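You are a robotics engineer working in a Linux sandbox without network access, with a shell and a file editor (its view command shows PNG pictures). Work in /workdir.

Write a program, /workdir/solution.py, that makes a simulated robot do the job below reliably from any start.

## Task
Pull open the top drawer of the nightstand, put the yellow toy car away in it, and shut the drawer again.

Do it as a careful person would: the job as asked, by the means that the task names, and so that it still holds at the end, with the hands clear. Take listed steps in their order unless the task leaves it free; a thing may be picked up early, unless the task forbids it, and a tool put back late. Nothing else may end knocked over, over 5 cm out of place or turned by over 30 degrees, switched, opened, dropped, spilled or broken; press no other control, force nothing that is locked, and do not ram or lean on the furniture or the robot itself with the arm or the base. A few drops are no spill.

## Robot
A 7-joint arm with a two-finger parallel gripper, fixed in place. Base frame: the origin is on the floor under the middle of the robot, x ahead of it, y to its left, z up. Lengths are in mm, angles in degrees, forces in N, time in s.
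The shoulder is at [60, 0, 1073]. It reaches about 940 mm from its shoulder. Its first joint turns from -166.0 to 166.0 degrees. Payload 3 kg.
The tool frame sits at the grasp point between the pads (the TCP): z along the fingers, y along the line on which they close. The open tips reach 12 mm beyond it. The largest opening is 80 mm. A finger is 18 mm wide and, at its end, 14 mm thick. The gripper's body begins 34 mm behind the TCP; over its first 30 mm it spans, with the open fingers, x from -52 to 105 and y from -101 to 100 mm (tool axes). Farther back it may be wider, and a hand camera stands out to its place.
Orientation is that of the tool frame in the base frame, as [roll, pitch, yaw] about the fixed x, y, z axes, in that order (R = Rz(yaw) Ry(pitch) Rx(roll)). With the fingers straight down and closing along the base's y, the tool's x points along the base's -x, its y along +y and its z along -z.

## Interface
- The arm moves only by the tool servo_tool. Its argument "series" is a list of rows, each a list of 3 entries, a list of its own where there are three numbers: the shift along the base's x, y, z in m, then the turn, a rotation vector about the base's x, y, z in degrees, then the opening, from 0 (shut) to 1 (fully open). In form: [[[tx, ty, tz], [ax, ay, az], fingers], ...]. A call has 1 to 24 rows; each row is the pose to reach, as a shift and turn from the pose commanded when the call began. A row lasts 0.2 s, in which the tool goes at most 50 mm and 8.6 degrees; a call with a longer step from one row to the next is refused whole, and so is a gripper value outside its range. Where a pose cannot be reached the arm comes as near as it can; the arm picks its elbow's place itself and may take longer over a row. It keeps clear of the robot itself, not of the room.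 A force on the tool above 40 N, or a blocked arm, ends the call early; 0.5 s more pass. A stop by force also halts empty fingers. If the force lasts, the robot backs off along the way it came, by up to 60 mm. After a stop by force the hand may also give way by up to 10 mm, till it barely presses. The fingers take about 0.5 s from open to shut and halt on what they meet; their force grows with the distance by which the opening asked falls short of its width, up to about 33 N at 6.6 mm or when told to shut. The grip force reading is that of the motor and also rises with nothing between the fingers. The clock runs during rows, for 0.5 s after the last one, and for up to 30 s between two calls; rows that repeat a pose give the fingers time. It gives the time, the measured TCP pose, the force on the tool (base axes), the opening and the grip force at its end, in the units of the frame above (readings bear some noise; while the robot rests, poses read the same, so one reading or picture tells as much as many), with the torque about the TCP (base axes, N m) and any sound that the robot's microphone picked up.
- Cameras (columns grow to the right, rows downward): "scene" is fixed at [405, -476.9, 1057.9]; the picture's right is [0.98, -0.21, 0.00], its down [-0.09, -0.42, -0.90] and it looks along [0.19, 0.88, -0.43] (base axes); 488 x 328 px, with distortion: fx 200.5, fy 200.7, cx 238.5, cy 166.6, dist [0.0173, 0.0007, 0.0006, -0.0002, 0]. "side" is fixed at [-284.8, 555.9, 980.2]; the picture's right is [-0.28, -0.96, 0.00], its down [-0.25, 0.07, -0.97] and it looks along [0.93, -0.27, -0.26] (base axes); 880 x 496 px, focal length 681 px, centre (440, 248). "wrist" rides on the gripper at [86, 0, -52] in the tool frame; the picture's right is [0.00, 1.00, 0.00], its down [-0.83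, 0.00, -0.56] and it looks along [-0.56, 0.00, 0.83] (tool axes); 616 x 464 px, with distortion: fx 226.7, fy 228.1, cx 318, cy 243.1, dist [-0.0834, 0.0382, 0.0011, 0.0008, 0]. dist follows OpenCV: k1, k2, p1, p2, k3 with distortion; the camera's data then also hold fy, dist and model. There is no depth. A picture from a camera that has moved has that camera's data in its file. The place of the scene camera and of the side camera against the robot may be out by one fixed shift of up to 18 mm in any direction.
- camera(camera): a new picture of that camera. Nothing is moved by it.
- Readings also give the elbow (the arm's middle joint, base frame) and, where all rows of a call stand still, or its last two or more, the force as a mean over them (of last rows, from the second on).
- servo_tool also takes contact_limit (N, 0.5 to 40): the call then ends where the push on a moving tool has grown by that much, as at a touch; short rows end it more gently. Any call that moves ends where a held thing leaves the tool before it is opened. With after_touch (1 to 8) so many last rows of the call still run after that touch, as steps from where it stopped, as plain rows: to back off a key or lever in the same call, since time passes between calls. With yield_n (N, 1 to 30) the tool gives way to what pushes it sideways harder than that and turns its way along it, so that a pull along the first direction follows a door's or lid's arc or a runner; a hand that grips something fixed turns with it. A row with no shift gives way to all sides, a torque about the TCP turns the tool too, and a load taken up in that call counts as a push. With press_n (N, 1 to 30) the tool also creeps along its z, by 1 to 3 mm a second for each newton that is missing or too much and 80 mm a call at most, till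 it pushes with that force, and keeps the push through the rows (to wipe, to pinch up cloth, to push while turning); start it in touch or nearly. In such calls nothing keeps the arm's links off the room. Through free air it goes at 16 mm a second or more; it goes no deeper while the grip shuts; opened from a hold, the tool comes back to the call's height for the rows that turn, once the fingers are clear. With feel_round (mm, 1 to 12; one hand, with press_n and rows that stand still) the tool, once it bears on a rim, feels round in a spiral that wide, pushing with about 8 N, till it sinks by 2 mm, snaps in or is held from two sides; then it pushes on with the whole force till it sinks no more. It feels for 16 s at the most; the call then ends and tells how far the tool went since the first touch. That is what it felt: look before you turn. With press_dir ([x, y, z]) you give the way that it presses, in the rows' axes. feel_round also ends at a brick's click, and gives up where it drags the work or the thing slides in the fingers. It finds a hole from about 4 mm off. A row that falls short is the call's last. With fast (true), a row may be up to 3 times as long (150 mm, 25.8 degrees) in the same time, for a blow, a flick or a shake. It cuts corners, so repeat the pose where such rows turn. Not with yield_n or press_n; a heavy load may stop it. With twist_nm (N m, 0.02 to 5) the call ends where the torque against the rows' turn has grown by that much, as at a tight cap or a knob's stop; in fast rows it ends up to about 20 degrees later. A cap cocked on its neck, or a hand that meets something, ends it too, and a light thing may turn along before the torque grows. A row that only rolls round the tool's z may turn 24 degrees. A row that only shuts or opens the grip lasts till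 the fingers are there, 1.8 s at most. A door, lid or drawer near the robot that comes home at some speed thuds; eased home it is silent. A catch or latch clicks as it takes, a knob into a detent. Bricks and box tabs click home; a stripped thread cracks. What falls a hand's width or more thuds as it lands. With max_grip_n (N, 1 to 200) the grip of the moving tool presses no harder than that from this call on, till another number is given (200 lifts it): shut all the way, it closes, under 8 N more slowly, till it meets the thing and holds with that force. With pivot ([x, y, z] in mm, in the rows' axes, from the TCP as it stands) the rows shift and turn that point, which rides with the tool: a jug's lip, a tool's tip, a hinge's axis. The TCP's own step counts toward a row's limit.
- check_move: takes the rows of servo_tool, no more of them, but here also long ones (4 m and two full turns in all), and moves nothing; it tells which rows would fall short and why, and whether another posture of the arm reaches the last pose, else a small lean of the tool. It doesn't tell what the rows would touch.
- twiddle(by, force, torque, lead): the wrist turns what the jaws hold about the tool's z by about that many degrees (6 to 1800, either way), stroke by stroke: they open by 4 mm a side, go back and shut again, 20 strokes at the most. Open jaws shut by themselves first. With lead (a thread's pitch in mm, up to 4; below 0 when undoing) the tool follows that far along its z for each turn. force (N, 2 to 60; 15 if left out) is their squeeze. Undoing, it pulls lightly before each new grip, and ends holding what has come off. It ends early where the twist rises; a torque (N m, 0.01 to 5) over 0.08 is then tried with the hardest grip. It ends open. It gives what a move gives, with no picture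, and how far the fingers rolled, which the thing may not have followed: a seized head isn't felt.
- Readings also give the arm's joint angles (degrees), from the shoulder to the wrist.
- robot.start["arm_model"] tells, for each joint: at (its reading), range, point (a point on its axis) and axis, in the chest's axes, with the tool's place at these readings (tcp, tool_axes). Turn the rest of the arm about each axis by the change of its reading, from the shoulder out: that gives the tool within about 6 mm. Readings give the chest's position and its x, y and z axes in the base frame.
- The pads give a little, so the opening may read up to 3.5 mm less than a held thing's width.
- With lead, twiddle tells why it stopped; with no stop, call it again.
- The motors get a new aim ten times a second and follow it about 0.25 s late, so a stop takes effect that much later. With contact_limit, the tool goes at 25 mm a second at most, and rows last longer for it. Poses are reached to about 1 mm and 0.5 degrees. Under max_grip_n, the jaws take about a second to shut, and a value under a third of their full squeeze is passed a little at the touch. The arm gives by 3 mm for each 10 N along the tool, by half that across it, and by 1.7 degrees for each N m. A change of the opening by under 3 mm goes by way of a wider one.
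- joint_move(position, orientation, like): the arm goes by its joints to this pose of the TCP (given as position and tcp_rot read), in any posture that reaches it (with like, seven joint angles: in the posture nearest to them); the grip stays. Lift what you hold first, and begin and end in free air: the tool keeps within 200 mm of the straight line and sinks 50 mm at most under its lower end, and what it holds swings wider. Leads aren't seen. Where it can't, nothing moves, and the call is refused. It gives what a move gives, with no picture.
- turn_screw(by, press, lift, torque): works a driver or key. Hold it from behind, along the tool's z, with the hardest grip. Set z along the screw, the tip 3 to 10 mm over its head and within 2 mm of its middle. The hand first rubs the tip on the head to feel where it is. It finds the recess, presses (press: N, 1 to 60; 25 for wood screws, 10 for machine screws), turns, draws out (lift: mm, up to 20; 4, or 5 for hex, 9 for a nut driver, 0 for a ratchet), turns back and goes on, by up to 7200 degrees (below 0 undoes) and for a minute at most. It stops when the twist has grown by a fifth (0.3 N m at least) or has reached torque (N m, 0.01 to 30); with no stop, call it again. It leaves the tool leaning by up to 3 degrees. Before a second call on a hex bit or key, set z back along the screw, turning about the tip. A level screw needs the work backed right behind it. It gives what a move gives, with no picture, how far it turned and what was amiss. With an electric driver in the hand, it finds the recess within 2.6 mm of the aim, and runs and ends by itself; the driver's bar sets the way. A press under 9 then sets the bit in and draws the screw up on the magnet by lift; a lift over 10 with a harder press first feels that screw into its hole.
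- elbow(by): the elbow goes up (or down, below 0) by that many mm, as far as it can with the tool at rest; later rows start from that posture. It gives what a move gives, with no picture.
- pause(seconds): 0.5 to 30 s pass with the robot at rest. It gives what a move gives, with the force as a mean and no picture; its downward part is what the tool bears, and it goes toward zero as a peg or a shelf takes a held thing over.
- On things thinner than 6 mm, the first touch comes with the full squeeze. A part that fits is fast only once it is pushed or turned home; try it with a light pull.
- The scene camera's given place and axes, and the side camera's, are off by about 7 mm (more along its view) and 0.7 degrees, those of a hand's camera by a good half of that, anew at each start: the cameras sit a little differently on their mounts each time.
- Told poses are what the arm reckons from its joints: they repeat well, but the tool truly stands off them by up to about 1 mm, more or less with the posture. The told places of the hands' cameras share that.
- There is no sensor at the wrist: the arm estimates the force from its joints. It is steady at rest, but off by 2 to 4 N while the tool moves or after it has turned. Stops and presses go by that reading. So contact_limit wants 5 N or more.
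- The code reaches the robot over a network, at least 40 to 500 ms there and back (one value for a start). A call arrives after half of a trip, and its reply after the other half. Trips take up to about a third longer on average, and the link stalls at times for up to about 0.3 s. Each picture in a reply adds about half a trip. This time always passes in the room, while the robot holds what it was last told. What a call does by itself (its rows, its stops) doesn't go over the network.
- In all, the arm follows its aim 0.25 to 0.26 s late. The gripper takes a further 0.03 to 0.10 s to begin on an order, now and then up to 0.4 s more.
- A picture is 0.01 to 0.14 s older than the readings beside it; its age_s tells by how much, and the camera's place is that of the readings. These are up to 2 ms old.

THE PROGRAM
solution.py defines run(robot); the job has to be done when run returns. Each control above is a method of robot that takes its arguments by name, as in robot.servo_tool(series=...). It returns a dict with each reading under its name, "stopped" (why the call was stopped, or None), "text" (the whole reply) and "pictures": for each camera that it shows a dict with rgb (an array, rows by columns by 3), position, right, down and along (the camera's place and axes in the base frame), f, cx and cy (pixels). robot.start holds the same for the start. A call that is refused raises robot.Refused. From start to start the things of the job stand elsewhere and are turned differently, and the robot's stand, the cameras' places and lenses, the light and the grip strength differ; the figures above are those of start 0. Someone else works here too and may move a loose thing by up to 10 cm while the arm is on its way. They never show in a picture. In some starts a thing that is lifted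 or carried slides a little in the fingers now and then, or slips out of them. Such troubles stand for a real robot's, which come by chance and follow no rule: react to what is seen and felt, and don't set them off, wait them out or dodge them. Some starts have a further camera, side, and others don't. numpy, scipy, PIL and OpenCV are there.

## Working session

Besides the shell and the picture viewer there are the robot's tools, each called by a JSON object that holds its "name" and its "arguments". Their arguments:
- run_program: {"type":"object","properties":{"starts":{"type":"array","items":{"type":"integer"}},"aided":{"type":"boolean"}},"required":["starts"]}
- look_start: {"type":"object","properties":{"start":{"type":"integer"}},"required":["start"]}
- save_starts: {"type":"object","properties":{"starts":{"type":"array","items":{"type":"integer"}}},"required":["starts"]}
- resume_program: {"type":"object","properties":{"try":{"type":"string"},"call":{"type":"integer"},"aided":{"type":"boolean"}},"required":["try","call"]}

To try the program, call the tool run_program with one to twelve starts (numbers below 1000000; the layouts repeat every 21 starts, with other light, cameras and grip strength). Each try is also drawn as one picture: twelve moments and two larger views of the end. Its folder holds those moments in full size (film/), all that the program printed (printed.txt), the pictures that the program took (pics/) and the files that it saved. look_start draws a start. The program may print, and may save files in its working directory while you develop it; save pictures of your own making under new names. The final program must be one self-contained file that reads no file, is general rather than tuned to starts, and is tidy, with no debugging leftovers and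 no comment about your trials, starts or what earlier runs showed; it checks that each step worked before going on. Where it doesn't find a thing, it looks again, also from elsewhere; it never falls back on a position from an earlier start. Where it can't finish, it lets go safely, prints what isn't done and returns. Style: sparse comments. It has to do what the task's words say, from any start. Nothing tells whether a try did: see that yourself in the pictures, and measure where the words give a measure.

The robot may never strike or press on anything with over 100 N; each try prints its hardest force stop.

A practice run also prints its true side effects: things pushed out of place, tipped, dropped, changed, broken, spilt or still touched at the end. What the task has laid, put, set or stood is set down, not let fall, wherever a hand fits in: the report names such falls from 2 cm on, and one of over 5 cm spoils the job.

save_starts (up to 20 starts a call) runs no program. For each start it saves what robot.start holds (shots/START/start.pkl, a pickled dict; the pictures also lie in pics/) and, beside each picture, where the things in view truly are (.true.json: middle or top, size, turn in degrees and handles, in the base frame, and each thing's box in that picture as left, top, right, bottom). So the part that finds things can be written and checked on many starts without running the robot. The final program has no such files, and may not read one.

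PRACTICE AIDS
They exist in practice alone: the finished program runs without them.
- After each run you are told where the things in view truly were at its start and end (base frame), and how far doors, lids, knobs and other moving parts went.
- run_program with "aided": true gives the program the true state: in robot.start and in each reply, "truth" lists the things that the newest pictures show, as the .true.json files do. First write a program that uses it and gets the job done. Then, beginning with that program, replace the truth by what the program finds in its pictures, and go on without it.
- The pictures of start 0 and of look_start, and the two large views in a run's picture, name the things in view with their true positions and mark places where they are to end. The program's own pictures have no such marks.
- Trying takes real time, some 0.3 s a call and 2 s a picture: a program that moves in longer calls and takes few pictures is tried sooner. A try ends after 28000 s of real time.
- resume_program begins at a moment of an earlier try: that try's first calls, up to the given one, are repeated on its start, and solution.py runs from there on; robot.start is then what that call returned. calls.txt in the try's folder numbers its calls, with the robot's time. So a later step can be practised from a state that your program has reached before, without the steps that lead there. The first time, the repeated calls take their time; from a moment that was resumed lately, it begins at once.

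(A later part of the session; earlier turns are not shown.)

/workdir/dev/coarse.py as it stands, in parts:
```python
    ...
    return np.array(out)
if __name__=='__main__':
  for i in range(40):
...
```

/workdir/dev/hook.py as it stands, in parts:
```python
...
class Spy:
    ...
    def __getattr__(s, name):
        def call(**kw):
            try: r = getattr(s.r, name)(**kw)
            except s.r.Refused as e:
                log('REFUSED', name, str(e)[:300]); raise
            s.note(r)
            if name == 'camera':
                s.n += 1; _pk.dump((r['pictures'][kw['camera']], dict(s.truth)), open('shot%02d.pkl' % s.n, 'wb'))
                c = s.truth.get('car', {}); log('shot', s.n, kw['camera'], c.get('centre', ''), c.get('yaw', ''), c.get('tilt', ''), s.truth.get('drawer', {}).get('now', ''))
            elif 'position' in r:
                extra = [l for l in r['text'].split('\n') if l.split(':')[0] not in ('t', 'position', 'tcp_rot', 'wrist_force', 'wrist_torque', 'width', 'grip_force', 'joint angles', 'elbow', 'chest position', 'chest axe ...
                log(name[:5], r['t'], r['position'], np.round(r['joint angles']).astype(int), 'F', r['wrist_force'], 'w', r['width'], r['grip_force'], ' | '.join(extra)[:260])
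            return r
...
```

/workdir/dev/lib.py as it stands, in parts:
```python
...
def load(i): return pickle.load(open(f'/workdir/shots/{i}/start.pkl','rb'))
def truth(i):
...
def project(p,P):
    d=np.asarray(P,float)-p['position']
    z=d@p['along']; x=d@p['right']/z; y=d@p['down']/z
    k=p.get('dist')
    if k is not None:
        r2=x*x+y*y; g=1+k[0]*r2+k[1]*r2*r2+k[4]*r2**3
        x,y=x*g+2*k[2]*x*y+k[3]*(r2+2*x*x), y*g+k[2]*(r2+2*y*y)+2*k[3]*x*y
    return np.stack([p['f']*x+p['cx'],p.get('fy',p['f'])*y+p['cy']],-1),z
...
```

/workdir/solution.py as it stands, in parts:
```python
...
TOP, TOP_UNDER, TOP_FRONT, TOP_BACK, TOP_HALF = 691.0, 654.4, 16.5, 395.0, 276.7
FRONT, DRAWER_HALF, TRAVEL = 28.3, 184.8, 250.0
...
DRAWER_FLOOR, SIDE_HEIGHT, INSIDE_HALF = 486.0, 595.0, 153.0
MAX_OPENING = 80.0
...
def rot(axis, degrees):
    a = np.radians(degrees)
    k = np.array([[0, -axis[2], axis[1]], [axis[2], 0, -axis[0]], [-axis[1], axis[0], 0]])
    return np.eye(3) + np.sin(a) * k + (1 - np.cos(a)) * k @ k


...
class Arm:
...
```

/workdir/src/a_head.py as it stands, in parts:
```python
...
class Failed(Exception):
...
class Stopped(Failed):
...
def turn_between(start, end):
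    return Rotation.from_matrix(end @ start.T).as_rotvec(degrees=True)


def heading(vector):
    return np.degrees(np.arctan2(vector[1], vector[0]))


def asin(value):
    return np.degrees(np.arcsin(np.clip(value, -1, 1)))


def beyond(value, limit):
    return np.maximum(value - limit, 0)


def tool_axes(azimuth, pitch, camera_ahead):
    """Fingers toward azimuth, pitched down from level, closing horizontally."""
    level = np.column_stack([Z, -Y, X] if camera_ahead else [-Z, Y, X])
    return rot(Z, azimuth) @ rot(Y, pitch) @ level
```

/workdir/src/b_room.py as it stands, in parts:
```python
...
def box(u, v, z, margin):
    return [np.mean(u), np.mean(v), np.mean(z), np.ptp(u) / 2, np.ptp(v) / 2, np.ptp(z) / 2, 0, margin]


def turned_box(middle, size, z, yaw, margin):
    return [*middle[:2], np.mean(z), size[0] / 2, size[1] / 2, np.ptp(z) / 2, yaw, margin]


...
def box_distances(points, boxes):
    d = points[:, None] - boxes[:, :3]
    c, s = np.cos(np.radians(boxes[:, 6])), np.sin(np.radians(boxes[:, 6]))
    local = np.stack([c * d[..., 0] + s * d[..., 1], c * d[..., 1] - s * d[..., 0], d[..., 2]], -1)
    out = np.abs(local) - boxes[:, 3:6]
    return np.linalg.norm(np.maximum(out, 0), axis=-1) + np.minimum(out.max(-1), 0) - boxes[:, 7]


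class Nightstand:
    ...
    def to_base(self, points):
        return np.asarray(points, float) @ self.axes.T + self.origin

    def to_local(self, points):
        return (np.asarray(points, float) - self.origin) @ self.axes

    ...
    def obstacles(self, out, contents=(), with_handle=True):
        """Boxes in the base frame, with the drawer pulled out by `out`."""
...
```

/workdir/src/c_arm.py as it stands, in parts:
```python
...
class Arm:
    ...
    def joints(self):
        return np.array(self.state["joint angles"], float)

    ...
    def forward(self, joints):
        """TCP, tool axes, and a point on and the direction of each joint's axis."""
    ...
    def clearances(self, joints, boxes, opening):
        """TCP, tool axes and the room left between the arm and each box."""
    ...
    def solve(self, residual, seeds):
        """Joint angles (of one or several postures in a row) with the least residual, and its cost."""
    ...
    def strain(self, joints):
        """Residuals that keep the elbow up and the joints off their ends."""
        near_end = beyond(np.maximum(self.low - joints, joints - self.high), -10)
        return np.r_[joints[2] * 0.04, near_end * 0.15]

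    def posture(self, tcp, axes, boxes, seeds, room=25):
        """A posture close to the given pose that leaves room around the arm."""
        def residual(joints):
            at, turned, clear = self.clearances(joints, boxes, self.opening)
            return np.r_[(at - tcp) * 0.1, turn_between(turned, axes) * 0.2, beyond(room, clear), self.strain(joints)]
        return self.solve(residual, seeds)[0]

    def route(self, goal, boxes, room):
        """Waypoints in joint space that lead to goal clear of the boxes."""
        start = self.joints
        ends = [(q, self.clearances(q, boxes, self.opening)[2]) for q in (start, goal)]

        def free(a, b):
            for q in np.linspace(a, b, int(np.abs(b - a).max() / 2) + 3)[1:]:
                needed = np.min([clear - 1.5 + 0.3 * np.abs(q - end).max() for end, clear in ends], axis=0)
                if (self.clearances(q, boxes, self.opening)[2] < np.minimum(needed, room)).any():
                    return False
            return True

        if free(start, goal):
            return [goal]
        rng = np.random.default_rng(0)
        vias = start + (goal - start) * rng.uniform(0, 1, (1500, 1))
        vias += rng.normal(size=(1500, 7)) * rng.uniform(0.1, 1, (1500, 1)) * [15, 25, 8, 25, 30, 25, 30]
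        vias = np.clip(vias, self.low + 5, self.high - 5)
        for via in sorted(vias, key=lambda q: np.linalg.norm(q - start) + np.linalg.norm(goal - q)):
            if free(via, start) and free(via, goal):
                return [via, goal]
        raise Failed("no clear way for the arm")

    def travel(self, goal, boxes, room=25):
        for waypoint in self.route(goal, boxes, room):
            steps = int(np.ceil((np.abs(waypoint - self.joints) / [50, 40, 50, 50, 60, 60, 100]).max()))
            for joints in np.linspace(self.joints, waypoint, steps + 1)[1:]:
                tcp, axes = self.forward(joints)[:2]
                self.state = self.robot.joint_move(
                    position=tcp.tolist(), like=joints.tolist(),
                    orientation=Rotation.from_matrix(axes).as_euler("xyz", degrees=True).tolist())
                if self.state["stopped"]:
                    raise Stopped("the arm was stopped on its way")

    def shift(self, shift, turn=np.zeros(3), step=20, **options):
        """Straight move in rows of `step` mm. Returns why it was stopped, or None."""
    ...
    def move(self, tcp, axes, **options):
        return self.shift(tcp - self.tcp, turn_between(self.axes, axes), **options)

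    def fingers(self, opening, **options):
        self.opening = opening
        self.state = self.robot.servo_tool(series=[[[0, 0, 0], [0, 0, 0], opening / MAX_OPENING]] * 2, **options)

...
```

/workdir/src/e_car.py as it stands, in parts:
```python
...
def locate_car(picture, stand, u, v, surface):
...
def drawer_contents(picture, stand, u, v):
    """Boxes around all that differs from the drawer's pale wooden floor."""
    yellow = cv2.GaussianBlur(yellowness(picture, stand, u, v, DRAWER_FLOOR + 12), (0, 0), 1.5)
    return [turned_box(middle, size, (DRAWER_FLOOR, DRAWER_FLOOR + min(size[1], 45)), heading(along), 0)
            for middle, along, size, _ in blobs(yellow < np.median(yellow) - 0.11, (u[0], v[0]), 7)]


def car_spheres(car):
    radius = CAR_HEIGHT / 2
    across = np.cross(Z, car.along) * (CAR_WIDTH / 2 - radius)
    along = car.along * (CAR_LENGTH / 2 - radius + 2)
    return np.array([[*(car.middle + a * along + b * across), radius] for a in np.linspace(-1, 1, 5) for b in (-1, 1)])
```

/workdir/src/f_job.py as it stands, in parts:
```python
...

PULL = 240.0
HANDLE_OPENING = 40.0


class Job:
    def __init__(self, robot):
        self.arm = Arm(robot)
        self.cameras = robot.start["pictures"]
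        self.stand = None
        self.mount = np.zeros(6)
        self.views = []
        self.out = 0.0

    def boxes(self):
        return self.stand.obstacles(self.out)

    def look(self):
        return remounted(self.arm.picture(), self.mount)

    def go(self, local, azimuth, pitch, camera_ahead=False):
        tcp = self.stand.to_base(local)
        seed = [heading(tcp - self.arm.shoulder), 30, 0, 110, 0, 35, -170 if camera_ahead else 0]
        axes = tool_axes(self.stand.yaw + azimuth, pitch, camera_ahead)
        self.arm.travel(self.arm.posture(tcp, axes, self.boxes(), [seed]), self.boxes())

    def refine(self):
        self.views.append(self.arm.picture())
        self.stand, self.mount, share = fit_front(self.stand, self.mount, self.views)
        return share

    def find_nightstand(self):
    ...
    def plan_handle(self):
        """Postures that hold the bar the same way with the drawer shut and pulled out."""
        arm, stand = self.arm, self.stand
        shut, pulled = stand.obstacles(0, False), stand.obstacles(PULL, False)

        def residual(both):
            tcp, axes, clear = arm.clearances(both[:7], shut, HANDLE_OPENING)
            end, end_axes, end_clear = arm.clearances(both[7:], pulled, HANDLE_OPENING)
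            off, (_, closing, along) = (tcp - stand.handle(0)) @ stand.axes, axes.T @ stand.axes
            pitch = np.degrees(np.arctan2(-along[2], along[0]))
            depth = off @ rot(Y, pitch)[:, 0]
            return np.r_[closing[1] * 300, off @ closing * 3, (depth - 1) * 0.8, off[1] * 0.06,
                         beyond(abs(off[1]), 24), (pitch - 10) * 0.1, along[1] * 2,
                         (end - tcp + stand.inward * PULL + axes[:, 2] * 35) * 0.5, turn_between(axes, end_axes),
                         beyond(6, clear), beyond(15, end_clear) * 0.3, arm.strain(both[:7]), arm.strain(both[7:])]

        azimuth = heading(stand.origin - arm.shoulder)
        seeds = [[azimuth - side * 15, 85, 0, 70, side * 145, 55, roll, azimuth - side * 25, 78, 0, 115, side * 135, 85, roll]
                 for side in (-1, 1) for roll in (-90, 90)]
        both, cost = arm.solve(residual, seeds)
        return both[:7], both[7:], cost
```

```bash
cd /workdir; python3 - <<'E'
p='src/f_job.py'; s=open(p).read()
s=s.replace('''HANDLE_OPENING = 40.0
''','''HANDLE_OPENING, CAR_OPENING, RELEASE_OPENING = 40.0, 48.0, 42.0
HOVER, LIFT = 45.0, 30.0
''')
s=s.replace('''        self.out = 0.0

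    def boxes(self):
        return self.stand.obstacles(self.out)
''','''        self.out = 0.0
        self.contents = []
        self.handle_grip = None

    def boxes(self):
        return self.stand.obstacles(self.out, self.contents)
''')
s=s.replace("stand.obstacles(0, False), stand.obstacles(PULL, False)","stand.obstacles(0, with_handle=False), stand.obstacles(PULL, with_handle=False)")
s=s.replace('''        both, cost = arm.solve(residual, seeds)
        return both[:7], both[7:], cost
''','''        both, cost = arm.solve(residual, seeds if self.handle_grip is None else [self.handle_grip.ravel()])
        if cost > 60:
            raise Failed("the handle is out of reach")
        self.handle_grip = both.reshape(2, 7)

    def face_handle(self, out, back):
        """Bring the hand in front of where the handle is when pulled out by `out`."""
        arm, (shut, pulled) = self.arm, self.handle_grip
        tcp, axes = arm.forward(shut)[:2]
        tcp = tcp - self.stand.inward * out
        seed = shut + (pulled - shut) * (out + back) / (PULL + 35)
        arm.travel(arm.posture(tcp - axes[:, 2] * back, axes, self.boxes(), [seed], room=8), self.boxes())
        return tcp, axes

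    def grip_handle(self):
        arm = self.arm
        for _ in range(3):
            tcp, axes = self.face_handle(self.out, 35)
            if not arm.move(tcp, axes, step=5, contact_limit=12):
                arm.fingers(0)
                if self.holds_handle():
                    return
                arm.fingers(HANDLE_OPENING)
            arm.shift(-axes[:, 2] * 35)
            if not self.out:
                self.refine()
                self.plan_handle()
        raise Failed("the handle could not be gripped")

    def holds_handle(self):
        return 6 < self.arm.width < 16

    def leave_handle(self):
        arm = self.arm
        arm.fingers(HANDLE_OPENING)
        self.out = (arm.forward(self.handle_grip[0])[0] - arm.tcp) @ self.stand.inward
        arm.shift(-arm.axes[:, 2] * 35)

    def open_drawer(self):
        self.arm.fingers(HANDLE_OPENING)
        self.plan_handle()
        self.face_handle(75, 35)
        self.refine()
        self.plan_handle()
        self.grip_handle()
        self.arm.shift(-self.stand.inward * 12, step=3)
        self.arm.shift(-self.stand.inward * (PULL - 12), step=10)
        held = self.holds_handle()
        self.leave_handle()
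        if not held or self.out < PULL - 25:
            raise Failed("the drawer did not come out far enough")

    def shut_drawer(self):
        arm, inward = self.arm, self.stand.inward
        arm.fingers(HANDLE_OPENING)
        self.grip_handle()
        if not (arm.shift(inward * 12, step=3) or arm.shift(inward * (self.out - 27), step=9)):
            arm.shift(inward * 19, step=1.5)
        held, left = self.holds_handle(), (arm.forward(self.handle_grip[0])[0] - arm.tcp) @ inward
        self.leave_handle()
        self.out = max(left, 0)
        if not held or left > 2.5:
            raise Failed("the drawer did not go all the way in")
        self.face_handle(75, 35)

    def drawer_area(self):
        return (FRONT + FRONT_THICKNESS + 4 - self.out, FRONT + 40), (4 - INSIDE_HALF, INSIDE_HALF - 4)

    def view_drawer(self):
        self.go((90 - self.out, 0, 780), 0, 62, camera_ahead=True)
        return self.look()

    def car_in_drawer(self, picture):
        return locate_car(picture, self.stand, *self.drawer_area(), DRAWER_FLOOR)

    def car_on_top(self, picture):
        return locate_car(picture, self.stand, (TOP_FRONT - 30, TOP_BACK), (-TOP_HALF - 30, TOP_HALF + 30), TOP)

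    def find_car(self):
        for spot in ((120, -220), (230, -220), (40, -120), (30, 80)):
            spot = np.array([*spot, TOP + 175])
            azimuth = heading(self.stand.to_base(spot) - self.arm.shoulder) - self.stand.yaw
            self.go(spot - rot(Z, azimuth) @ X * 90, azimuth, 56, camera_ahead=True)
            car = self.car_on_top(self.look())
            if car:
                return car
        raise Failed("the yellow car was not found")

    def reach_for(self, residual, car):
        azimuth = heading(car.middle - self.arm.shoulder)
        near = self.arm.solve(residual, [self.arm.joints])
        other = self.arm.solve(residual, [[azimuth, 72, 0, 55, 0, 32, roll] for roll in (-180, -125, 95)])
        return near if near[1] < other[1] + 1 else other

    def plan_grasp(self, car):
        """A posture with the pads at the car's sides, and how much it falls short of that."""
        arm, boxes, across = self.arm, self.boxes(), np.cross(Z, car.along)

        def residual(joints):
            tcp, axes, clear = arm.clearances(joints, boxes, CAR_OPENING)
            off = tcp + axes @ [-4 * axes[2, 0], 0, 6] - car.middle
            return np.r_[asin(axes[:, 1] @ car.along) * 0.3, asin(axes[2, 1]) * 0.4, (asin(axes[2, 0]) - 12) * 0.07,
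                         off @ car.along * 0.25, off @ across, off[2], beyond(0, clear) * 4,
                         beyond(38, joints[3]) * 0.3, arm.strain(joints)]
        return self.reach_for(residual, car)

    def plan_press(self, car):
        """A posture with one fingertip on the car's roof."""
        arm, boxes = self.arm, self.boxes()

        def with_finger(side):
            def residual(joints):
                tcp, axes, clear = arm.clearances(joints, boxes, MAX_OPENING)
                tip = tcp + axes @ [-6, side * (MAX_OPENING / 2 + 5), 9] - Z * 3
                return np.r_[tip - car.middle - Z * CAR_HEIGHT / 2, asin(axes[2, 1]) * 0.3, (asin(axes[2, 0]) - 20) * 0.07,
                             beyond(4, clear) * 2, beyond(40, joints[3]) * 0.2, arm.strain(joints)]
            return self.reach_for(residual, car)

        joints, cost = min(map(with_finger, (-1, 1)), key=lambda plan: plan[1])
        if cost > 15:
            raise Failed("the car is out of reach")
        return joints

    def plan_slide(self, car):
        """The shift that brings the car nearest to the arm, keeping it off the edges and the things around."""
        spheres, things = car_spheres(car), self.boxes()[1:]
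        wheels = car.middle + (spheres[[0, 1, -2, -1], :3] - car.middle) * 0.8

        def room(shift):
            u, v, _ = self.stand.to_local(wheels + shift).T
            return np.array([box_distances(spheres[:, :3] + shift, things).min() - CAR_HEIGHT / 2 - 4,
                             u.min() - TOP_FRONT - 22, TOP_HALF - np.abs(v).max() - 22])

        needed = np.minimum(room(np.zeros(3)), 0)
        shifts = [rot(Z, angle) @ X * length for angle in range(0, 360, 3) for length in (15, 30, 45, 60)]
        shifts = [s for s in shifts if all((room(s * part) >= needed).all() for part in (0.25, 0.5, 0.75, 1))]
        if not shifts:
            raise Failed("the car is hemmed in")
        return min(shifts, key=lambda s: np.linalg.norm(car.middle + s - self.arm.shoulder))

    def draw_nearer(self, car, tcp, axes):
        """Slide the car toward the arm under a fingertip."""
        arm, slide = self.arm, self.plan_slide(car)
        if not arm.move(tcp + Z * 8, axes, step=5, contact_limit=10):
            touched = arm.move(tcp - Z * 6, axes, step=1, contact_limit=5)
            if touched and abs(arm.tcp[2] - tcp[2]) < 4:
                arm.shift(slide, step=3)
        arm.shift(Z * 8, step=2)
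        arm.shift(Z * (HOVER - 8) - axes[:, 0] * 20)

    def grasp(self, car, tcp, axes):
        arm = self.arm
        if not (arm.move(tcp + Z * 24, axes, step=5, contact_limit=10) or arm.move(tcp, axes, step=4, contact_limit=8)):
            arm.fingers(CAR_WIDTH + 6)
            arm.fingers(0)
            if self.holds_car():
                arm.load = car_spheres(car)
                arm.load[:, :3] = (arm.load[:, :3] - arm.tcp) @ arm.axes
                return True
            arm.fingers(CAR_OPENING)
        arm.move(tcp + Z * HOVER, axes)
        return False

    def holds_car(self):
        return self.arm.opening == 0 and 10 < self.arm.width < CAR_WIDTH + 6

    def pick_car(self):
        arm, car = self.arm, self.find_car()
        for _ in range(16):
            joints, cost = self.plan_grasp(car)
            in_reach = cost < (5 if arm.opening == CAR_OPENING else 3.5)
            joints, opening = (joints, CAR_OPENING) if in_reach else (self.plan_press(car), MAX_OPENING)
            tcp, axes = arm.forward(joints)[:2]
            hover = tcp + Z * HOVER - axes[:, 0] * 20
            ready = np.linalg.norm(hover - arm.tcp) < 20 and np.linalg.norm(turn_between(arm.axes, axes)) < 15
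            if opening != arm.opening:
                arm.fingers(opening)
            if not ready:
                arm.travel(arm.posture(hover, axes, self.boxes(), [joints], room=8), self.boxes())
            seen = self.car_on_top(self.look())
            if ready and seen and np.linalg.norm(seen.middle - car.middle) < 3 and abs(seen.along @ car.along) > 0.99:
                if not in_reach:
                    self.draw_nearer(car, tcp, axes)
                elif self.grasp(car, tcp, axes):
                    return
                seen = self.car_on_top(self.look())
            car = seen or self.find_car()
        raise Failed("the car could not be picked up")

    def plan_carry(self):
        """Postures that take the held car low over the top and down to just above the drawer's floor."""
        arm, stand, boxes = self.arm, self.stand, self.boxes()
        start, up, middle = arm.joints, arm.axes[2], arm.load[:, :3].mean(0)

        def resting(joints):
            tcp, axes, clear = arm.clearances(joints, boxes, RELEASE_OPENING)
            lowest = tcp[2] + (arm.load[:, :3] @ axes[2] - arm.load[:, 3]).min()
            return np.r_[lowest - DRAWER_FLOOR, (axes @ up)[:2] * 8, beyond(12, clear) * 0.7, arm.strain(joints)]

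        seeds = [arm.posture(stand.to_base([u - self.out, 0, DRAWER_FLOOR + 15]), tool_axes(stand.yaw + azimuth, 80, True),
                             boxes, [[start[0], 75, 0, 90, 0, 8, -170]], room=-np.inf)
                 for u in (110, 180) for azimuth in (-35, 35)]
        end, cost = arm.solve(resting, seeds)
        if cost > 40:
            raise Failed("there is no room for the car in the drawer")
        u, v, z = stand.to_local(arm.tcp + arm.axes @ middle) + Z * LIFT
        tcp, axes = arm.forward(end)[:2]
        place = stand.to_local(tcp + axes @ middle)
        marks = [((u, v, z), 0), ((min(u, 60), v, z), 0.1), ((35, np.clip(v, -110, 110), z), 0.3),
                 ((place[0] - 45, place[1], z), 1), (place + [-40, 0, 150], 1), (place + [-25, 0, 80], 1),
                 (place + [0, 0, 25], 1)]
        first, turn, path = arm.axes, turn_between(arm.axes, axes), [start]
        for mark, share in marks:
            wanted = Rotation.from_rotvec(turn * share, degrees=True).as_matrix() @ first
            guide = start + (end - start) * share

            def carrying(joints):
                at, turned, clear = arm.clearances(joints, boxes, RELEASE_OPENING)
                return np.r_[(at + turned @ middle - stand.to_base(mark)) * 0.2, turn_between(turned, wanted) * 0.2,
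                             (joints - guide)[2::2] * 0.03, beyond(14, clear)]
            path.append(arm.solve(carrying, [guide])[0])
        return path[1:], tcp, axes

    def put_down(self):
        arm = self.arm
        path, tcp, axes = self.plan_carry()
        if arm.shift(Z * 15, step=4):
            raise Stopped("the car was not lifted")
        for joints in path:
            arm.travel(joints, self.boxes(), room=4)
            if not self.holds_car():
                raise Stopped("the car slipped")
        arm.move(tcp - Z * 3, axes, step=2, contact_limit=6)
        arm.fingers(CAR_WIDTH + 3)
        arm.fingers(RELEASE_OPENING)
        arm.load = NO_LOAD
        for joints in path[:-4:-1]:
            arm.travel(joints, self.boxes(), room=4)

    def put_car_away(self):
        self.contents = drawer_contents(self.view_drawer(), self.stand, *self.drawer_area())
        for _ in range(5):
            self.pick_car()
            try:
                self.put_down()
            except Stopped:
                if self.holds_car():
                    raise
                self.arm.load = NO_LOAD
            if self.car_in_drawer(self.view_drawer()):
                return
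        raise Failed("the car did not stay in the fingers")


def run(robot):
    job = Job(robot)
    job.find_nightstand()
    job.open_drawer()
    job.put_car_away()
    job.shut_drawer()
''')
open(p,'w').write(s)
E
cat > dev/fake.py <<'E'
import glob,pickle,sys,time
sys.path.insert(0,'dev')
import lib
exec(''.join(open(f).read() for f in sorted(glob.glob('src/[a-f]_*.py'))))
np.set_printoptions(precision=0,suppress=True,linewidth=200)
V='-v' in sys.argv
class Fake:
    def __init__(s,i):
        s.start=lib.load(i); s.arm=Arm(s); s.q=s.arm.joints; s.w=80; s.n=0; s.job=None; s.hold=10
    def st(s,tag):
        p,R=s.arm.forward(s.q)[:2]; s.n+=1
        if V:
            cl=s.job.arm.clearances(s.q,s.job.boxes(),s.w)[2]
            print('  ',tag,s.job.stand.to_local(p),s.q,'w',s.w,'clear %.0f #%d'%(cl.min(),cl.argmin()))
        return {'position':p,'tcp_rot':Rotation.from_matrix(R).as_euler('xyz',degrees=True),'joint angles':s.q,'width':s.w,'stopped':None,'wrist_force':[0,0,0]}
    def joint_move(s,position,orientation,like): s.q=np.array(like); return s.st('joint')
    def servo_tool(s,series,**k):
        p,R=s.arm.forward(s.q)[:2]; t,a,w=series[-1]; p=p+np.array(t)*1000; R=Rotation.from_rotvec(a,degrees=True).as_matrix()@R; q0=s.q
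        def res(q):
            P,A=s.arm.forward(q)[:2]; return np.r_[P-p,turn_between(A,R)*3,(q-q0)*.01]
        s.q=s.arm.solve(res,[q0])[0]; s.w=max(w*80,s.hold)
        if np.abs(res(s.q)[:6]).max()>1: print('   SHORT',res(s.q)[:6])
        return s.st('servo')
CONT=[turned_box((-126,0),(180,44),(486,530),90,0),turned_box((17,0),(240,40),(486,526),90,0)]
def trial(i,carpos=None):
    h,yaw,c=lib.truth(i); r=Fake(i); j=r.job=Job(r); a=j.arm; j.stand=st=Nightstand(h[0],h[1],np.degrees(yaw))
    car=[Car(np.array([*c['centre'][:2],701.]),rot(Z,c['yaw'])@X)]
    if carpos is not None: car=[Car(st.to_base([*carpos[:2],701]),rot(Z,st.yaw+carpos[2])@X)]
    j.look=lambda:None; j.refine=lambda:1; j.car_on_top=lambda p:car[0]
    out=[]
    def draw(c,tcp,axes):
        sl=j.plan_slide(c); a.move(tcp,axes); a.shift(sl); cl=a.clearances(a.joints,j.boxes(),80)[2]; a.shift(Z*HOVER-axes[:,0]*20); car[0]=Car(c.middle+sl,c.along)
        out.append(f'drag>{st.to_local(car[0].middle)[:2]} cl {cl.min():.0f}#{cl.argmin()}')
    j.draw_nearer=draw
    t=time.time()
    try:
        j.go((-180,-70,770),15,80); j.open_drawer(); j.view_drawer(); j.contents=CONT; r.hold=26
        j.pick_car(); up=a.axes[2]; out.append(f'grasp pitch {90-asin(up[0]):.0f} q {a.joints} c {j.plan_grasp(car[0])[1]:.1f}')
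        path,tcp,axes=j.plan_carry(); out.append(f'place {st.to_local(tcp)} az {heading(axes[:,0])-st.yaw:.0f} tilt {90-asin((axes@up)[2]):.0f} q {path[-1]}')
        j.put_down(); j.view_drawer(); r.hold=10; j.shut_drawer()
    except Failed as e: out.append('FAILED '+str(e))
    print(i,carpos if carpos is not None else '',' | '.join(out),'calls',r.n,'%.0fs'%(time.time()-t),flush=True)
if __name__=='__main__':
    for i in [int(x) for x in sys.argv[1:] if x!='-v']: trial(i)
E
export OMP_NUM_THREADS=1; (python3 dev/fake.py 0 1 2 3 4 5 6 7 8 9 10 > /tmp/a.txt 2>&1 &  python3 dev/fake.py 11 12 13 14 15 16 17 18 19 20 > /tmp/b.txt 2>&1; wait); cat /tmp/a.txt /tmp/b.txt
```

```text
0  grasp pitch 49 q [ 28.  90.  -3.  34.  51.  31. 105.] c 3.4 | place [-51.  58. 516.] az 44 tilt 26 q [  33.   82.   15.   80.  -41.    6. -197.] | FAILED no clear way for the arm calls 56 15s
1  grasp pitch 66 q [ -12.   76.   -1.   57.  -14.   24. -145.] c 1.4 | place [-57.  41. 509.] az 32 tilt 13 q [  -0.   78.    8.   91.  -15.    2. -197.] | FAILED no clear way for the arm calls 53 19s
2  grasp pitch 85 q [-17.  82.   3.  38.  -7.  65. -33.] c 0.2 | place [-179.  304.  504.] az -68 tilt 4 q [ 26.  75.   5.  87. -13.  16. -71.] | FAILED no clear way for the arm calls 54 14s
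   SHORT [-1. -1.  2.  0. -0. -0.]
3  grasp pitch 57 q [  32.   89.    0.   37.   -2.   20. -178.] c 1.4 | place [-53. -28. 513.] az -41 tilt 21 q [  49.   92.   -2.   55.  -12.   25. -121.] calls 56 10s
4  grasp pitch 56 q [-14.  79.  -1.  51.  47.  33. 104.] c 2.2 | place [-51.  60. 513.] az 44 tilt 19 q [  -2.   79.    9.   91.  -26.   -1. -200.] | FAILED no clear way for the arm calls 56 23s
5  grasp pitch 75 q [-65.  83.  -2.  38. -15.  57. -93.] c 0.2 | place [-55.  36. 506.] az 17 tilt 8 q [ -53.   77.    4.   84.  -16.   21. -190.] | FAILED no clear way for the arm calls 30 13s
6  grasp pitch 56 q [ 14.  83.  -2.  44.  42.  30. 114.] c 1.5 | place [-51. -26. 512.] az -45 tilt 20 q [  30.   81.   -6.   80.  -15.    7. -135.] calls 57 15s
7  drag>[  97. -237.] cl 16#5 | grasp pitch 79 q [-17.  82.  -0.  38. -12.  59. -85.] c 0.2 | place [-59.  -0. 505.] az -26 tilt 3 q [  -8.   77.    0.   89.  -47.    8. -114.] calls 59 18s
8  grasp pitch 78 q [-19.  80.   0.  43.  14.  57.  86.] c 0.1 | place [-61.  19. 505.] az 32 tilt 2 q [ -10.   82.   13.   78.  -28.   18. -200.] | FAILED no clear way for the arm calls 56 11s
9  drag>[  96. -217.] cl 5#5 | grasp pitch 67 q [ -6.  85.  13.  38.  10.  45. 111.] c 0.7 | place [-55. -12. 509.] az -33 tilt 13 q [   9.   76.   -2.   98.   -6.   -5. -178.] calls 67 17s
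10  grasp pitch 78 q [ -15.   70.   -0.   63.  -14.   39. -122.] c 0.1 | place [-53. -41. 505.] az -23 tilt 5 q [ -11.   77.    5.   89.  -39.   10. -124.] calls 56 10s
11  grasp pitch 49 q [-14.  87.  -3.  39.  53.  22. 113.] c 2.4 | place [-50.  59. 515.] az 45 tilt 26 q [ -11.   84.   15.   79.  -37.    7. -200.] | FAILED no clear way for the arm calls 32 16s
12  drag>[  76. -230.] cl 10#5 | drag>[  57. -189.] cl 4#6 | grasp pitch 78 q [-2. 79. 15. 46. -3. 55. 92.] c 0.3 | place [-52.  20. 505.] az 19 tilt 6 q [  -7.   78.   21.   89.  -59.   26. -190.] calls 69 25s
13  grasp pitch 58 q [-11.  69.  -0.  71.  53.  17. 108.] c 1.7 | place [-50. -64. 512.] az -45 tilt 18 q [  5.  77.  -7.  89. -45.   7. -87.] | FAILED no clear way for the arm calls 55 19s
14  drag>[  62. -207.] cl 13#5 | grasp pitch 75 q [ -73.   84.   18.   40.  -15.   44. -206.] c 1.0 | place [-59.  -6. 506.] az -31 tilt 5 q [ -56.   83.    4.   73.  -17.   20. -138.] calls 62 18s
15  grasp pitch 72 q [ -19.   85.   -0.   38.    2.   39. -184.] c 0.2 | place [-58.   7. 507.] az -32 tilt 9 q [  -2.   88.    0.   62.  -15.   23. -134.] | FAILED no clear way for the arm calls 52 13s
16  grasp pitch 62 q [  5.  83.  -0.  42.  31.  38. 114.] c 1.0 | place [-57. -23. 510.] az -34 tilt 15 q [  17.   77.   -1.   93.   15.    0. -187.] calls 61 13s
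17  drag>[ 152. -233.] cl 12#5 | grasp pitch 66 q [-15.  85.   0.  36.  28.  52.  89.] c 1.9 | place [-56. -52. 509.] az -36 tilt 13 q [  -4.   77.    2.   89.  -44.   10. -100.] | FAILED no clear way for the arm calls 63 19s
18  grasp pitch 68 q [ -16.   87.   10.   37.    2.   37. -201.] c 2.4 | place [-57.  37. 509.] az 32 tilt 11 q [  -1.   78.    8.   91.  -15.    3. -197.] | FAILED no clear way for the arm calls 57 19s
19  grasp pitch 57 q [  28.   81.    2.   53.   10.   14. -198.] c 1.3 | place [-51. -60. 513.] az -44 tilt 20 q [  44.   83.   -4.   74.  -21.   15. -117.] | FAILED no clear way for the arm calls 51 10s
   SHORT [-1. -1.  2.  0. -0. -0.]
20  grasp pitch 63 q [ 34.  85.  -1.  38.  31.  43. 111.] c 0.7 | place [-56. -39. 510.] az -35 tilt 15 q [  51.   93.   -0.   51.  -12.   28. -125.] calls 59 10s
```

```bash
cd /workdir; export OMP_NUM_THREADS=1; python3 dev/fake.py -v 1; python3 - <<'E'
import sys; sys.path.insert(0,'dev')
import lib
print(lib.load(0)['arm_model']['range'])
E
```

```text
   joint [-180.  -70.  770.] [  7.  25.   0. 144.  44.   2. -52.] w 80 clear 186 #0
   servo [-180.  -70.  770.] [  7.  25.   0. 144.  44.   2. -52.] w 40.0 clear 188 #5
   joint [-235.    6.  673.] [ 11.  39.  -0. 134.  -3.  24. -16.] w 40.0 clear 159 #8
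   joint [-279.  -46.  608.] [ 14.  53.  -0. 124. -50.  45.  20.] w 40.0 clear 178 #21
   joint [-203.  -93.  574.] [ 18.  67.  -0. 114. -97.  67.  56.] w 40.0 clear 153 #21
   joint [-108.   10.  545.] [  21.   81.   -0.  104. -145.   89.   92.] w 40.0 clear 80 #20
   joint [-33.  10. 545.] [  17.   83.   -0.   92. -148.   80.   86.] w 40.0 clear 12 #20
   servo [  1.   1. 542.] [  15.   86.   -1.   84. -150.   76.   84.] w 40.0 clear 5 #20
   servo [  1.   1. 542.] [  15.   86.   -1.   84. -150.   76.   84.] w 10 clear -9 #20
   servo [-11.   1. 542.] [  16.   85.   -1.   87. -149.   77.   85.] w 10 clear -9 #20
   servo [-239.    1.  542.] [  22.   82.    5.  120. -141.  105.   98.] w 10 clear 41 #22
   servo [-239.    1.  542.] [  22.   82.    5.  120. -141.  105.   98.] w 40.0 clear 41 #22
   servo [-273.   10.  545.] [  23.   83.    8.  123. -138.  109.  100.] w 40.0 clear 12 #20
   joint [-316.  -83.  577.] [  23.   71.    5.  128. -106.   86.   55.] w 40.0 clear 27 #21
   joint [-386.  -83.  604.] [ 23.  60.   3. 133. -74.  63.  10.] w 40.0 clear 54 #21
   joint [-345.   46.  624.] [ 18.  45.   1. 140. -30.  19. -85.] w 40.0 clear 38 #16
   joint [-150.    0.  780.] [  14.   30.   -1.  147.   13.  -24. -181.] w 40.0 clear 134 #8
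   joint [  32. -203.  866.] [ -11.   34.   -0.  117.    0.   -6. -180.] w 40.0 clear 45 #10
   servo [  32. -203.  866.] [ -11.   34.   -0.  117.    0.   -6. -180.] w 48.0 clear 45 #10
   joint [ 101. -270.  743.] [ -15.   61.   -1.   81.  -11.   17. -152.] w 48.0 clear 35 #5
   joint [ 144. -240.  745.] [ -12.   67.    0.   67.  -14.   27. -145.] w 48.0 clear 18 #6
   servo [ 158. -250.  731.] [ -12.   72.   -0.   61.  -14.   24. -145.] w 48.0 clear 18 #5
   servo [ 158. -250.  707.] [ -12.   76.   -1.   57.  -14.   24. -145.] w 48.0 clear 0 #5
   servo [ 158. -250.  707.] [ -12.   76.   -1.   57.  -14.   24. -145.] w 34.0 clear 0 #5
   servo [ 158. -250.  707.] [ -12.   76.   -1.   57.  -14.   24. -145.] w 26 clear 0 #5
   servo [ 158. -250.  722.] [ -12.   74.   -1.   60.  -14.   24. -145.] w 26 clear 11 #5
   joint [ 158. -250.  737.] [ -12.   71.   -1.   62.  -14.   24. -145.] w 26 clear 23 #5
   joint [  58. -251.  737.] [ -15.   55.   -1.   96.  -15.    7. -152.] w 26 clear 25 #7
   joint [  23. -120.  737.] [ -20.   51.   15.   98.   -3.   28. -172.] w 26 clear 13 #5
   joint [-102.   41.  738.] [  -5.   38.   13.  128.  -12.    6. -196.] w 26 clear 56 #8
   joint [-97.  41. 659.] [  -1.   51.    9.  120.  -13.    1. -196.] w 26 clear 46 #0
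   joint [-82.  41. 589.] [   0.   63.    7.  109.  -14.   -2. -196.] w 26 clear 14 #0
   joint [-68.  61. 543.] [   2.   72.    7.   99.  -19.   -1. -198.] w 26 clear 6 #20
   joint [-57.  42. 510.] [  -0.   78.    8.   91.  -15.    2. -197.] w 26 clear 12 #1
   servo [-57.  41. 506.] [  -0.   79.    8.   91.  -15.    2. -197.] w 26 clear 9 #16
   servo [-57.  41. 506.] [  -0.   79.    8.   91.  -15.    2. -197.] w 31.0 clear 9 #16
   servo [-57.  41. 506.] [  -0.   79.    8.   91.  -15.    2. -197.] w 42.0 clear 9 #16
   joint [-57.  42. 510.] [  -0.   78.    8.   91.  -15.    2. -197.] w 42.0 clear 12 #1
   joint [-87.  28. 560.] [  -1.   67.    7.  106.  -12.   -0. -196.] w 42.0 clear 18 #16
   joint [-82.  41. 589.] [   0.   63.    7.  109.  -14.   -2. -196.] w 42.0 clear 14 #0
   joint [-97.  41. 659.] [  -1.   51.    9.  120.  -13.    1. -196.] w 42.0 clear 46 #0
   joint [-150.    0.  780.] [  14.   30.   -1.  147.   13.  -24. -181.] w 42.0 clear 134 #8
   servo [-150.    0.  780.] [  14.   30.   -1.  147.   13.  -24. -181.] w 40.0 clear 134 #8
   joint [-329.   70.  619.] [ 22.  46.  -0. 138. -32.  16. -85.] w 40.0 clear 30 #18
   joint [-356.  -37.  576.] [ 31.  62.   0. 129. -78.  57.  12.] w 40.0 clear 30 #22
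   joint [-273.   10.  545.] [  40.   82.   -0.  121. -125.   98.  108.] w 40.0 clear 12 #22
   servo [-239.    1.  542.] [  39.   82.   -3.  118. -128.   95.  107.] w 40.0 clear 5 #22
   servo [-239.    1.  542.] [  39.   82.   -3.  118. -128.   95.  107.] w 10 clear -9 #22
   servo [-227.    1.  542.] [  38.   82.   -4.  117. -129.   94.  106.] w 10 clear -9 #22
   servo [-14.   1. 542.] [  28.   87.  -12.   86. -138.   71.   93.] w 10 clear -62 #18
   servo [  5.   1. 542.] [  27.   88.  -12.   82. -139.   69.   91.] w 10 clear -53 #18
   servo [  5.   1. 542.] [  27.   88.  -12.   82. -139.   69.   91.] w 40.0 clear -53 #18
   servo [-29.  10. 545.] [  29.   85.  -11.   89. -137.   73.   93.] w 40.0 clear -32 #16
1  grasp pitch 66 q [ -12.   76.   -1.   57.  -14.   24. -145.] c 1.4 | place [-57.  41. 509.] az 32 tilt 13 q [  -0.   78.    8.   91.  -15.    2. -197.] | FAILED no clear way for the arm calls 53 18s
[[-164.0, 164.0], [-99.0, 99.0], [-164.0, 164.0], [6.0, 174.0], [-164.0, 164.0], [-33.0, 179.0], [-209.0, 119.0]]
```

```bash
cd /workdir; python3 - <<'E'
def sub(p,*pairs):
    s=open(p).read()
    for a,b in pairs:
        assert s.count(a)==1,(p,a,s.count(a)); s=s.replace(a,b)
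    open(p,'w').write(s)
open('dev/ed.py','w').write('''def sub(p,*pairs):
    s=open(p).read()
    for a,b in pairs:
        assert s.count(a)==1,(p,a,s.count(a)); s=s.replace(a,b)
    open(p,'w').write(s)
def between(p,a,b,new):
    s=open(p).read(); i=s.index(a); j=s.index(b,i) if b else len(s); open(p,'w').write(s[:i]+new+s[j:])
''')
import sys; sys.path.insert(0,'dev')
from ed import *
between('src/b_room.py','    "rail"','    "book"','''    "body": box((FRONT - 4, TOP_BACK), (-270, 270), (0, TOP_UNDER), 1),
''')
sub('src/c_arm.py',('self.high), -10)','self.high), -8)'))
between('src/c_arm.py','        if free(start, goal):','    def travel','''        if free(start, goal):
            return [goal]
        rng = np.random.default_rng(0)
        vias = start + (goal - start) * rng.uniform(0, 1, (400, 1))
        vias += rng.normal(size=(400, 7)) * rng.uniform(0.1, 1, (400, 1)) * [15, 25, 8, 25, 30, 25, 30]
        vias = sorted(np.clip(vias, self.low + 5, self.high - 5),
                      key=lambda q: np.linalg.norm(q - start) + np.linalg.norm(goal - q))
        for via in vias:
            if free(via, start) and free(via, goal):
                return [via, goal]
        if room > 4:
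            return self.route(goal, boxes, room / 2)
        raise Failed("there is no clear way for the arm")

''')
sub('src/c_arm.py',('def travel(self, goal, boxes, room=25)','def travel(self, goal, boxes, room=60)'))
sub('src/f_job.py',('PULL = 240.0','PULL = 245.0'),
('''        other = self.arm.solve(residual, [[azimuth, 72, 0, 55, 0, 32, roll] for roll in (-180, -125, 95)])
        return near if near[1] < other[1] + 1 else other
''','''        other = self.arm.solve(residual, [[azimuth, 72, swivel, 55, 0, 32, roll]
                                          for swivel, roll in ((15, -200), (0, -160), (0, -100), (0, 95))])
        joints = near[0] if near[1] < other[1] + 0.5 else other[0]
        return joints, np.abs(residual(joints)).max()
'''),
('''    def reach_for(self, residual, car):
''','''    def reach_for(self, residual, car):
        """The best posture, preferring the present one, and its worst shortfall."""
'''),
('''"""A posture with the pads at the car's sides, and how much it falls short of that."""''','''"""A posture with the pads at the car's sides."""'''),
('(asin(axes[2, 0]) - 12) * 0.07','(asin(axes[2, 0]) - 14) * 0.09'),
('''joints, cost = min(map(with_finger, (-1, 1)), key=lambda plan: plan[1])
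        if cost > 15:''','''joints, shortfall = min(map(with_finger, (-1, 1)), key=lambda plan: plan[1])
        if shortfall > 4:'''),
('''joints, cost = self.plan_grasp(car)
            in_reach = cost < (5 if arm.opening == CAR_OPENING else 3.5)''','''joints, shortfall = self.plan_grasp(car)
            in_reach = shortfall < (2.3 if arm.opening == CAR_OPENING else 1.9)'''),
('''            tcp, axes, clear = arm.clearances(joints, boxes, RELEASE_OPENING)
            lowest =''','''            tcp, axes, clear = arm.clearances(joints, all_the_way_down, RELEASE_OPENING)
            outside = np.abs(stand.to_local(tcp)[:2] - np.mean(area, 1)) - np.ptp(area, 1) / 2
            lowest ='''),
('beyond(12, clear) * 0.7, arm.strain(joints)]','beyond(10, clear) * 0.7,\n                         beyond(outside, -20), arm.strain(joints)]'),
('''arm.load[:, :3].mean(0)
''','''arm.load[:, :3].mean(0)
        area, all_the_way_down = self.drawer_area(), boxes + [0, 0, -100, 0, 0, 100, 0, 0]
'''),
('''((place[0] - 45, place[1], z), 1), (place + [-40, 0, 150], 1), (place + [-25, 0, 80], 1),
                 (place + [0, 0, 25], 1)]''','''((place[0] - 25, place[1], z), 1), (place + [-20, 0, 155], 1), (place + [-12, 0, 80], 1),
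                 (place + [0, 0, 25], 1)]'''),
('beyond(14, clear)]','beyond(12, clear) * 0.6]'),
('''        arm.fingers(HANDLE_OPENING)
        self.grip_handle()
        if not (''','''        self.contents = []
        arm.fingers(HANDLE_OPENING)
        self.grip_handle()
        if not ('''),
)
sub('dev/fake.py',("(-126,0)","(-131,0)"),("(17,0)","(12,0)"))
E
export OMP_NUM_THREADS=1; (python3 dev/fake.py 0 1 2 3 4 5 6 7 8 9 10 > /tmp/a.txt 2>&1 &  python3 dev/fake.py 11 12 13 14 15 16 17 18 19 20 > /tmp/b.txt 2>&1; wait); cat /tmp/a.txt /tmp/b.txt; python3 dev/fake.py -v 12 | grep joint
```

```text
0  drag>[  62. -221.] cl 17#2 | grasp pitch 67 q [ 33.  73.  -6.  61.  38.  32. 116.] c 0.9 | place [-63.  44. 509.] az 43 tilt 11 q [  35.   80.   13.   82.  -30.    9. -203.] calls 64 22s
1  grasp pitch 69 q [ -13.   78.    1.   53.  -13.   30. -147.] c 0.7 | place [-62.  40. 508.] az 44 tilt 10 q [   1.   74.    6.   97.  -19.   -1. -203.] calls 55 16s
2  grasp pitch 69 q [-13.  67.  -6.  72.  38.  28. 115.] c 0.6 | place [-62.  60. 507.] az 44 tilt 9 q [  -9.   79.   13.   85.  -30.    7. -203.] calls 59 14s
   SHORT [-1. -1.  2.  0. -0.  0.]
3  grasp pitch 57 q [  32.   89.    0.   37.   -1.   21. -178.] c 1.7 | place [-61.  56. 514.] az 44 tilt 22 q [  44.   87.   12.   64.  -25.   18. -202.] calls 54 8s
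4  grasp pitch 57 q [-14.  79.  -1.  51.  46.  33. 104.] c 1.8 | place [-62. -64. 512.] az -41 tilt 15 q [  9.  72. -11.  94. -60.   7. -72.] calls 61 16s
5  grasp pitch 75 q [-65.  83.  -2.  38. -16.  57. -92.] c 0.5 | place [-64. -35. 505.] az -44 tilt 5 q [ -57.   75.   -1.   91.  -35.    6. -113.] calls 55 13s
6  grasp pitch 58 q [ 14.  84.  -3.  42.  39.  32. 117.] c 1.6 | place [-61. -56. 513.] az -43 tilt 20 q [  18.   77.    3.   86.  -17.    2. -146.] calls 58 14s
7  drag>[  97. -237.] cl 16#2 | grasp pitch 78 q [-17.  82.  -1.  38. -13.  59. -84.] c 0.5 | place [-66.  46. 504.] az 41 tilt 2 q [ -15.   75.   10.   97.  -33.    1. -202.] | FAILED there is no clear way for the arm calls 33 21s
8  grasp pitch 76 q [-20.  80.   0.  43.  16.  57.  85.] c 0.5 | place [-64. -33. 505.] az -44 tilt 4 q [  -2.   77.   -1.   85.  -27.   11. -112.] calls 57 18s
9  drag>[  96. -217.] cl 5#2 | grasp pitch 67 q [ -6.  85.  15.  38.   7.  45. 113.] c 0.8 | place [-63. -34. 508.] az -42 tilt 9 q [   4.   73.    1.  101.   -0.   -8. -178.] calls 65 20s
10  grasp pitch 76 q [ -14.   69.   -1.   65.  -15.   37. -120.] c 0.5 | place [-63. -42. 504.] az -44 tilt 3 q [ -5.  73.  -1.  94. -50.   7. -92.] calls 53 10s
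11  drag>[  75. -233.] cl 14#2 | grasp pitch 78 q [ -23.   75.   11.   56.   -8.   39. -204.] c 0.5 | place [-65. -28. 504.] az -43 tilt 3 q [  -2.   77.   -1.   85.  -27.   11. -112.] calls 60 22s
12  drag>[  76. -230.] cl 10#2 | drag>[  57. -189.] cl 4#3 | grasp pitch 76 q [-2. 79. 14. 46.  1. 55. 90.] c 0.5 | place [-65. -25. 505.] az -44 tilt 4 q [   6.   74.    1.   95.  -41.    1. -134.] calls 68 25s
13  grasp pitch 85 q [ -16.   83.    8.   38.   -3.   56. -203.] c 1.2 | place [-62. -58. 511.] az -41 tilt 14 q [  1.  72.  -4.  92. -76.   9. -65.] | FAILED there is no clear way for the arm calls 31 12s
14  drag>[  62. -207.] cl 13#2 | grasp pitch 76 q [ -72.   85.   16.   39.  -12.   45. -207.] c 0.8 | place [-64. -31. 505.] az -44 tilt 5 q [ -54.   79.   -1.   79.  -17.   13. -129.] calls 60 18s
15  grasp pitch 72 q [ -19.   85.   -0.   38.    2.   39. -184.] c 0.5 | place [-65.  56. 507.] az 40 tilt 7 q [ -17.   86.   19.   71.  -37.   18. -203.] calls 52 9s
16  grasp pitch 64 q [  5.  84.  -0.  40.  28.  40. 116.] c 1.1 | place [-62.  58. 510.] az 43 tilt 14 q [ -15.   79.   24.   97.  -75.   11. -205.] calls 59 17s
17  drag>[ 152. -233.] cl 12#2 | grasp pitch 67 q [-15.  85.   0.  36.  27.  52.  90.] c 1.3 | place [-62.  46. 508.] az 44 tilt 10 q [   0.   74.    7.   97.  -18.   -2. -203.] calls 67 21s
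18  drag>[ 125. -219.] cl 11#2 | drag>[  65. -215.] cl 15#2 | grasp pitch 77 q [ -15.   59.    4.   88.    3.   21. -201.] c 0.5 | place [-65.  55. 504.] az 41 tilt 2 q [   1.   75.    8.   96.  -17.   -0. -202.] calls 65 24s
19  grasp pitch 59 q [  30.   81.   -0.   51.   14.   17. -199.] c 1.5 | place [-70. -66. 514.] az -43 tilt 18 q [  47.   77.   -8.   81.  -24.   18. -112.] calls 51 22s
   SHORT [-1. -2.  2.  0. -0.  0.]
20  grasp pitch 64 q [ 34.  85.  -1.  38.  29.  43. 112.] c 1.0 | place [-62.  32. 511.] az -43 tilt 14 q [  59.   90.   -1.   54.  -20.   33. -106.] calls 60 14s
   joint [-180.  -70.  770.] [  4.  29.   0. 132.  32.  16. -87.] w 80 clear 159 #7
   joint [-168.   38.  622.] [  0.  54.   0. 118.  82.  50. -90.] w 40.0 clear 157 #17
   joint [-109.   -0.  547.] [ -3.  80.   0. 103. 132.  84. -92.] w 40.0 clear 82 #17
   joint [-34.  -0. 547.] [  5.  82.   0.  94. 140.  79. -87.] w 40.0 clear 14 #17
   joint [-383.  109.  561.] [ -10.   69.  -11.  123.   70.   70. -112.] w 40.0 clear 71 #19
   joint [-481.   23.  583.] [ -14.   56.   -9.  130.   17.   38. -129.] w 40.0 clear 89 #18
   joint [-389.  -81.  645.] [ -17.   43.   -6.  138.  -36.    5. -145.] w 40.0 clear 82 #13
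   joint [-155.    0.  780.] [  -8.   35.    0.  135.  -73.  -23. -158.] w 40.0 clear 140 #5
   joint [  40. -166.  857.] [   3.   45.    3.  103.  -19.   -7. -168.] w 40.0 clear 25 #7
   joint [  10. -260.  856.] [  -5.   51.    6.   94.  -12.   -9. -168.] w 80.0 clear 57 #7
   joint [  84. -248.  756.] [   3.   73.    5.   55.  -19.   29. -137.] w 80.0 clear 8 #7
   joint [ -20. -258.  862.] [ -1.  46.   2.  89. -17.  25. -42.] w 80.0 clear 72 #7
   joint [ -66. -252.  965.] [-13.  31.  12.  98.  -6.  32.  37.] w 80.0 clear 92 #7
   joint [  41. -196.  761.] [-1. 62.  7. 71. 21. 40. 98.] w 80.0 clear 8 #7
   joint [   6. -235.  758.] [ -5.  60.   9.  79.  29.  27. 105.] w 48.0 clear 46 #7
   joint [  42. -204.  746.] [-5. 71. 14. 57.  1. 52. 88.] w 48.0 clear 8 #7
   joint [  54. -191.  737.] [-8. 73. 22. 56. -8. 52. 93.] w 26 clear 12 #2
   joint [ -54. -278.  656.] [-12.  80.  11.  53.   8.  48.  76.] w 26 clear 7 #9
   joint [  21. -197.  656.] [-5. 80. 10. 53. 26. 49. 66.] w 26 clear -21 #0
   joint [ -51. -244.  675.] [-4. 68.  1. 72. 23. 36. 84.] w 26 clear 30 #0
   joint [  20. -117.  737.] [  8.  54.   2.  89.  26.  31. 100.] w 26 clear 10 #2
   joint [ -26. -111.  732.] [  4.  49.   4. 101.   4.  23.  21.] w 26 clear 19 #4
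   joint [-60. -81. 733.] [  0.  44.   7. 112. -18.  16. -59.] w 26 clear 57 #0
   joint [-90. -25. 737.] [  -3.   39.   10.  124.  -40.    8. -139.] w 26 clear 61 #2
   joint [-85. -25. 660.] [   2.   51.    4.  116.  -41.    3. -136.] w 26 clear 30 #0
   joint [-77. -25. 585.] [   5.   64.    1.  106.  -41.   -0. -135.] w 26 clear 18 #0
   joint [-64. -25. 530.] [   6.   74.    1.   95.  -41.    1. -134.] w 26 clear 12 #13
   joint [-64. -25. 530.] [   6.   74.    1.   95.  -41.    1. -134.] w 42.0 clear 13 #13
   joint [-77. -25. 585.] [   5.   64.    1.  106.  -41.   -0. -135.] w 42.0 clear 18 #0
   joint [-85. -25. 660.] [   2.   51.    4.  116.  -41.    3. -136.] w 42.0 clear 30 #0
   joint [-155.   -0.  780.] [  -8.   35.    0.  135.  -73.  -23. -158.] w 42.0 clear 140 #5
   joint [-199. -164.  812.] [ -12.   31.   -4.  129.  -55.  -10. -149.] w 40.0 clear 172 #13
   joint [-371. -139.  641.] [ -17.   47.   -2.  124.   -0.   22. -133.] w 40.0 clear 61 #13
   joint [-371.   28.  565.] [ -23.   63.   -1.  119.   54.   54. -118.] w 40.0 clear 96 #17
   joint [-279.   -0.  547.] [ -28.   79.   -0.  114.  108.   86. -103.] w 40.0 clear 14 #17
   joint [-109.   -0.  547.] [ -3.  80.   0. 103. 132.  84. -92.] w 40.0 clear 82 #17
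```

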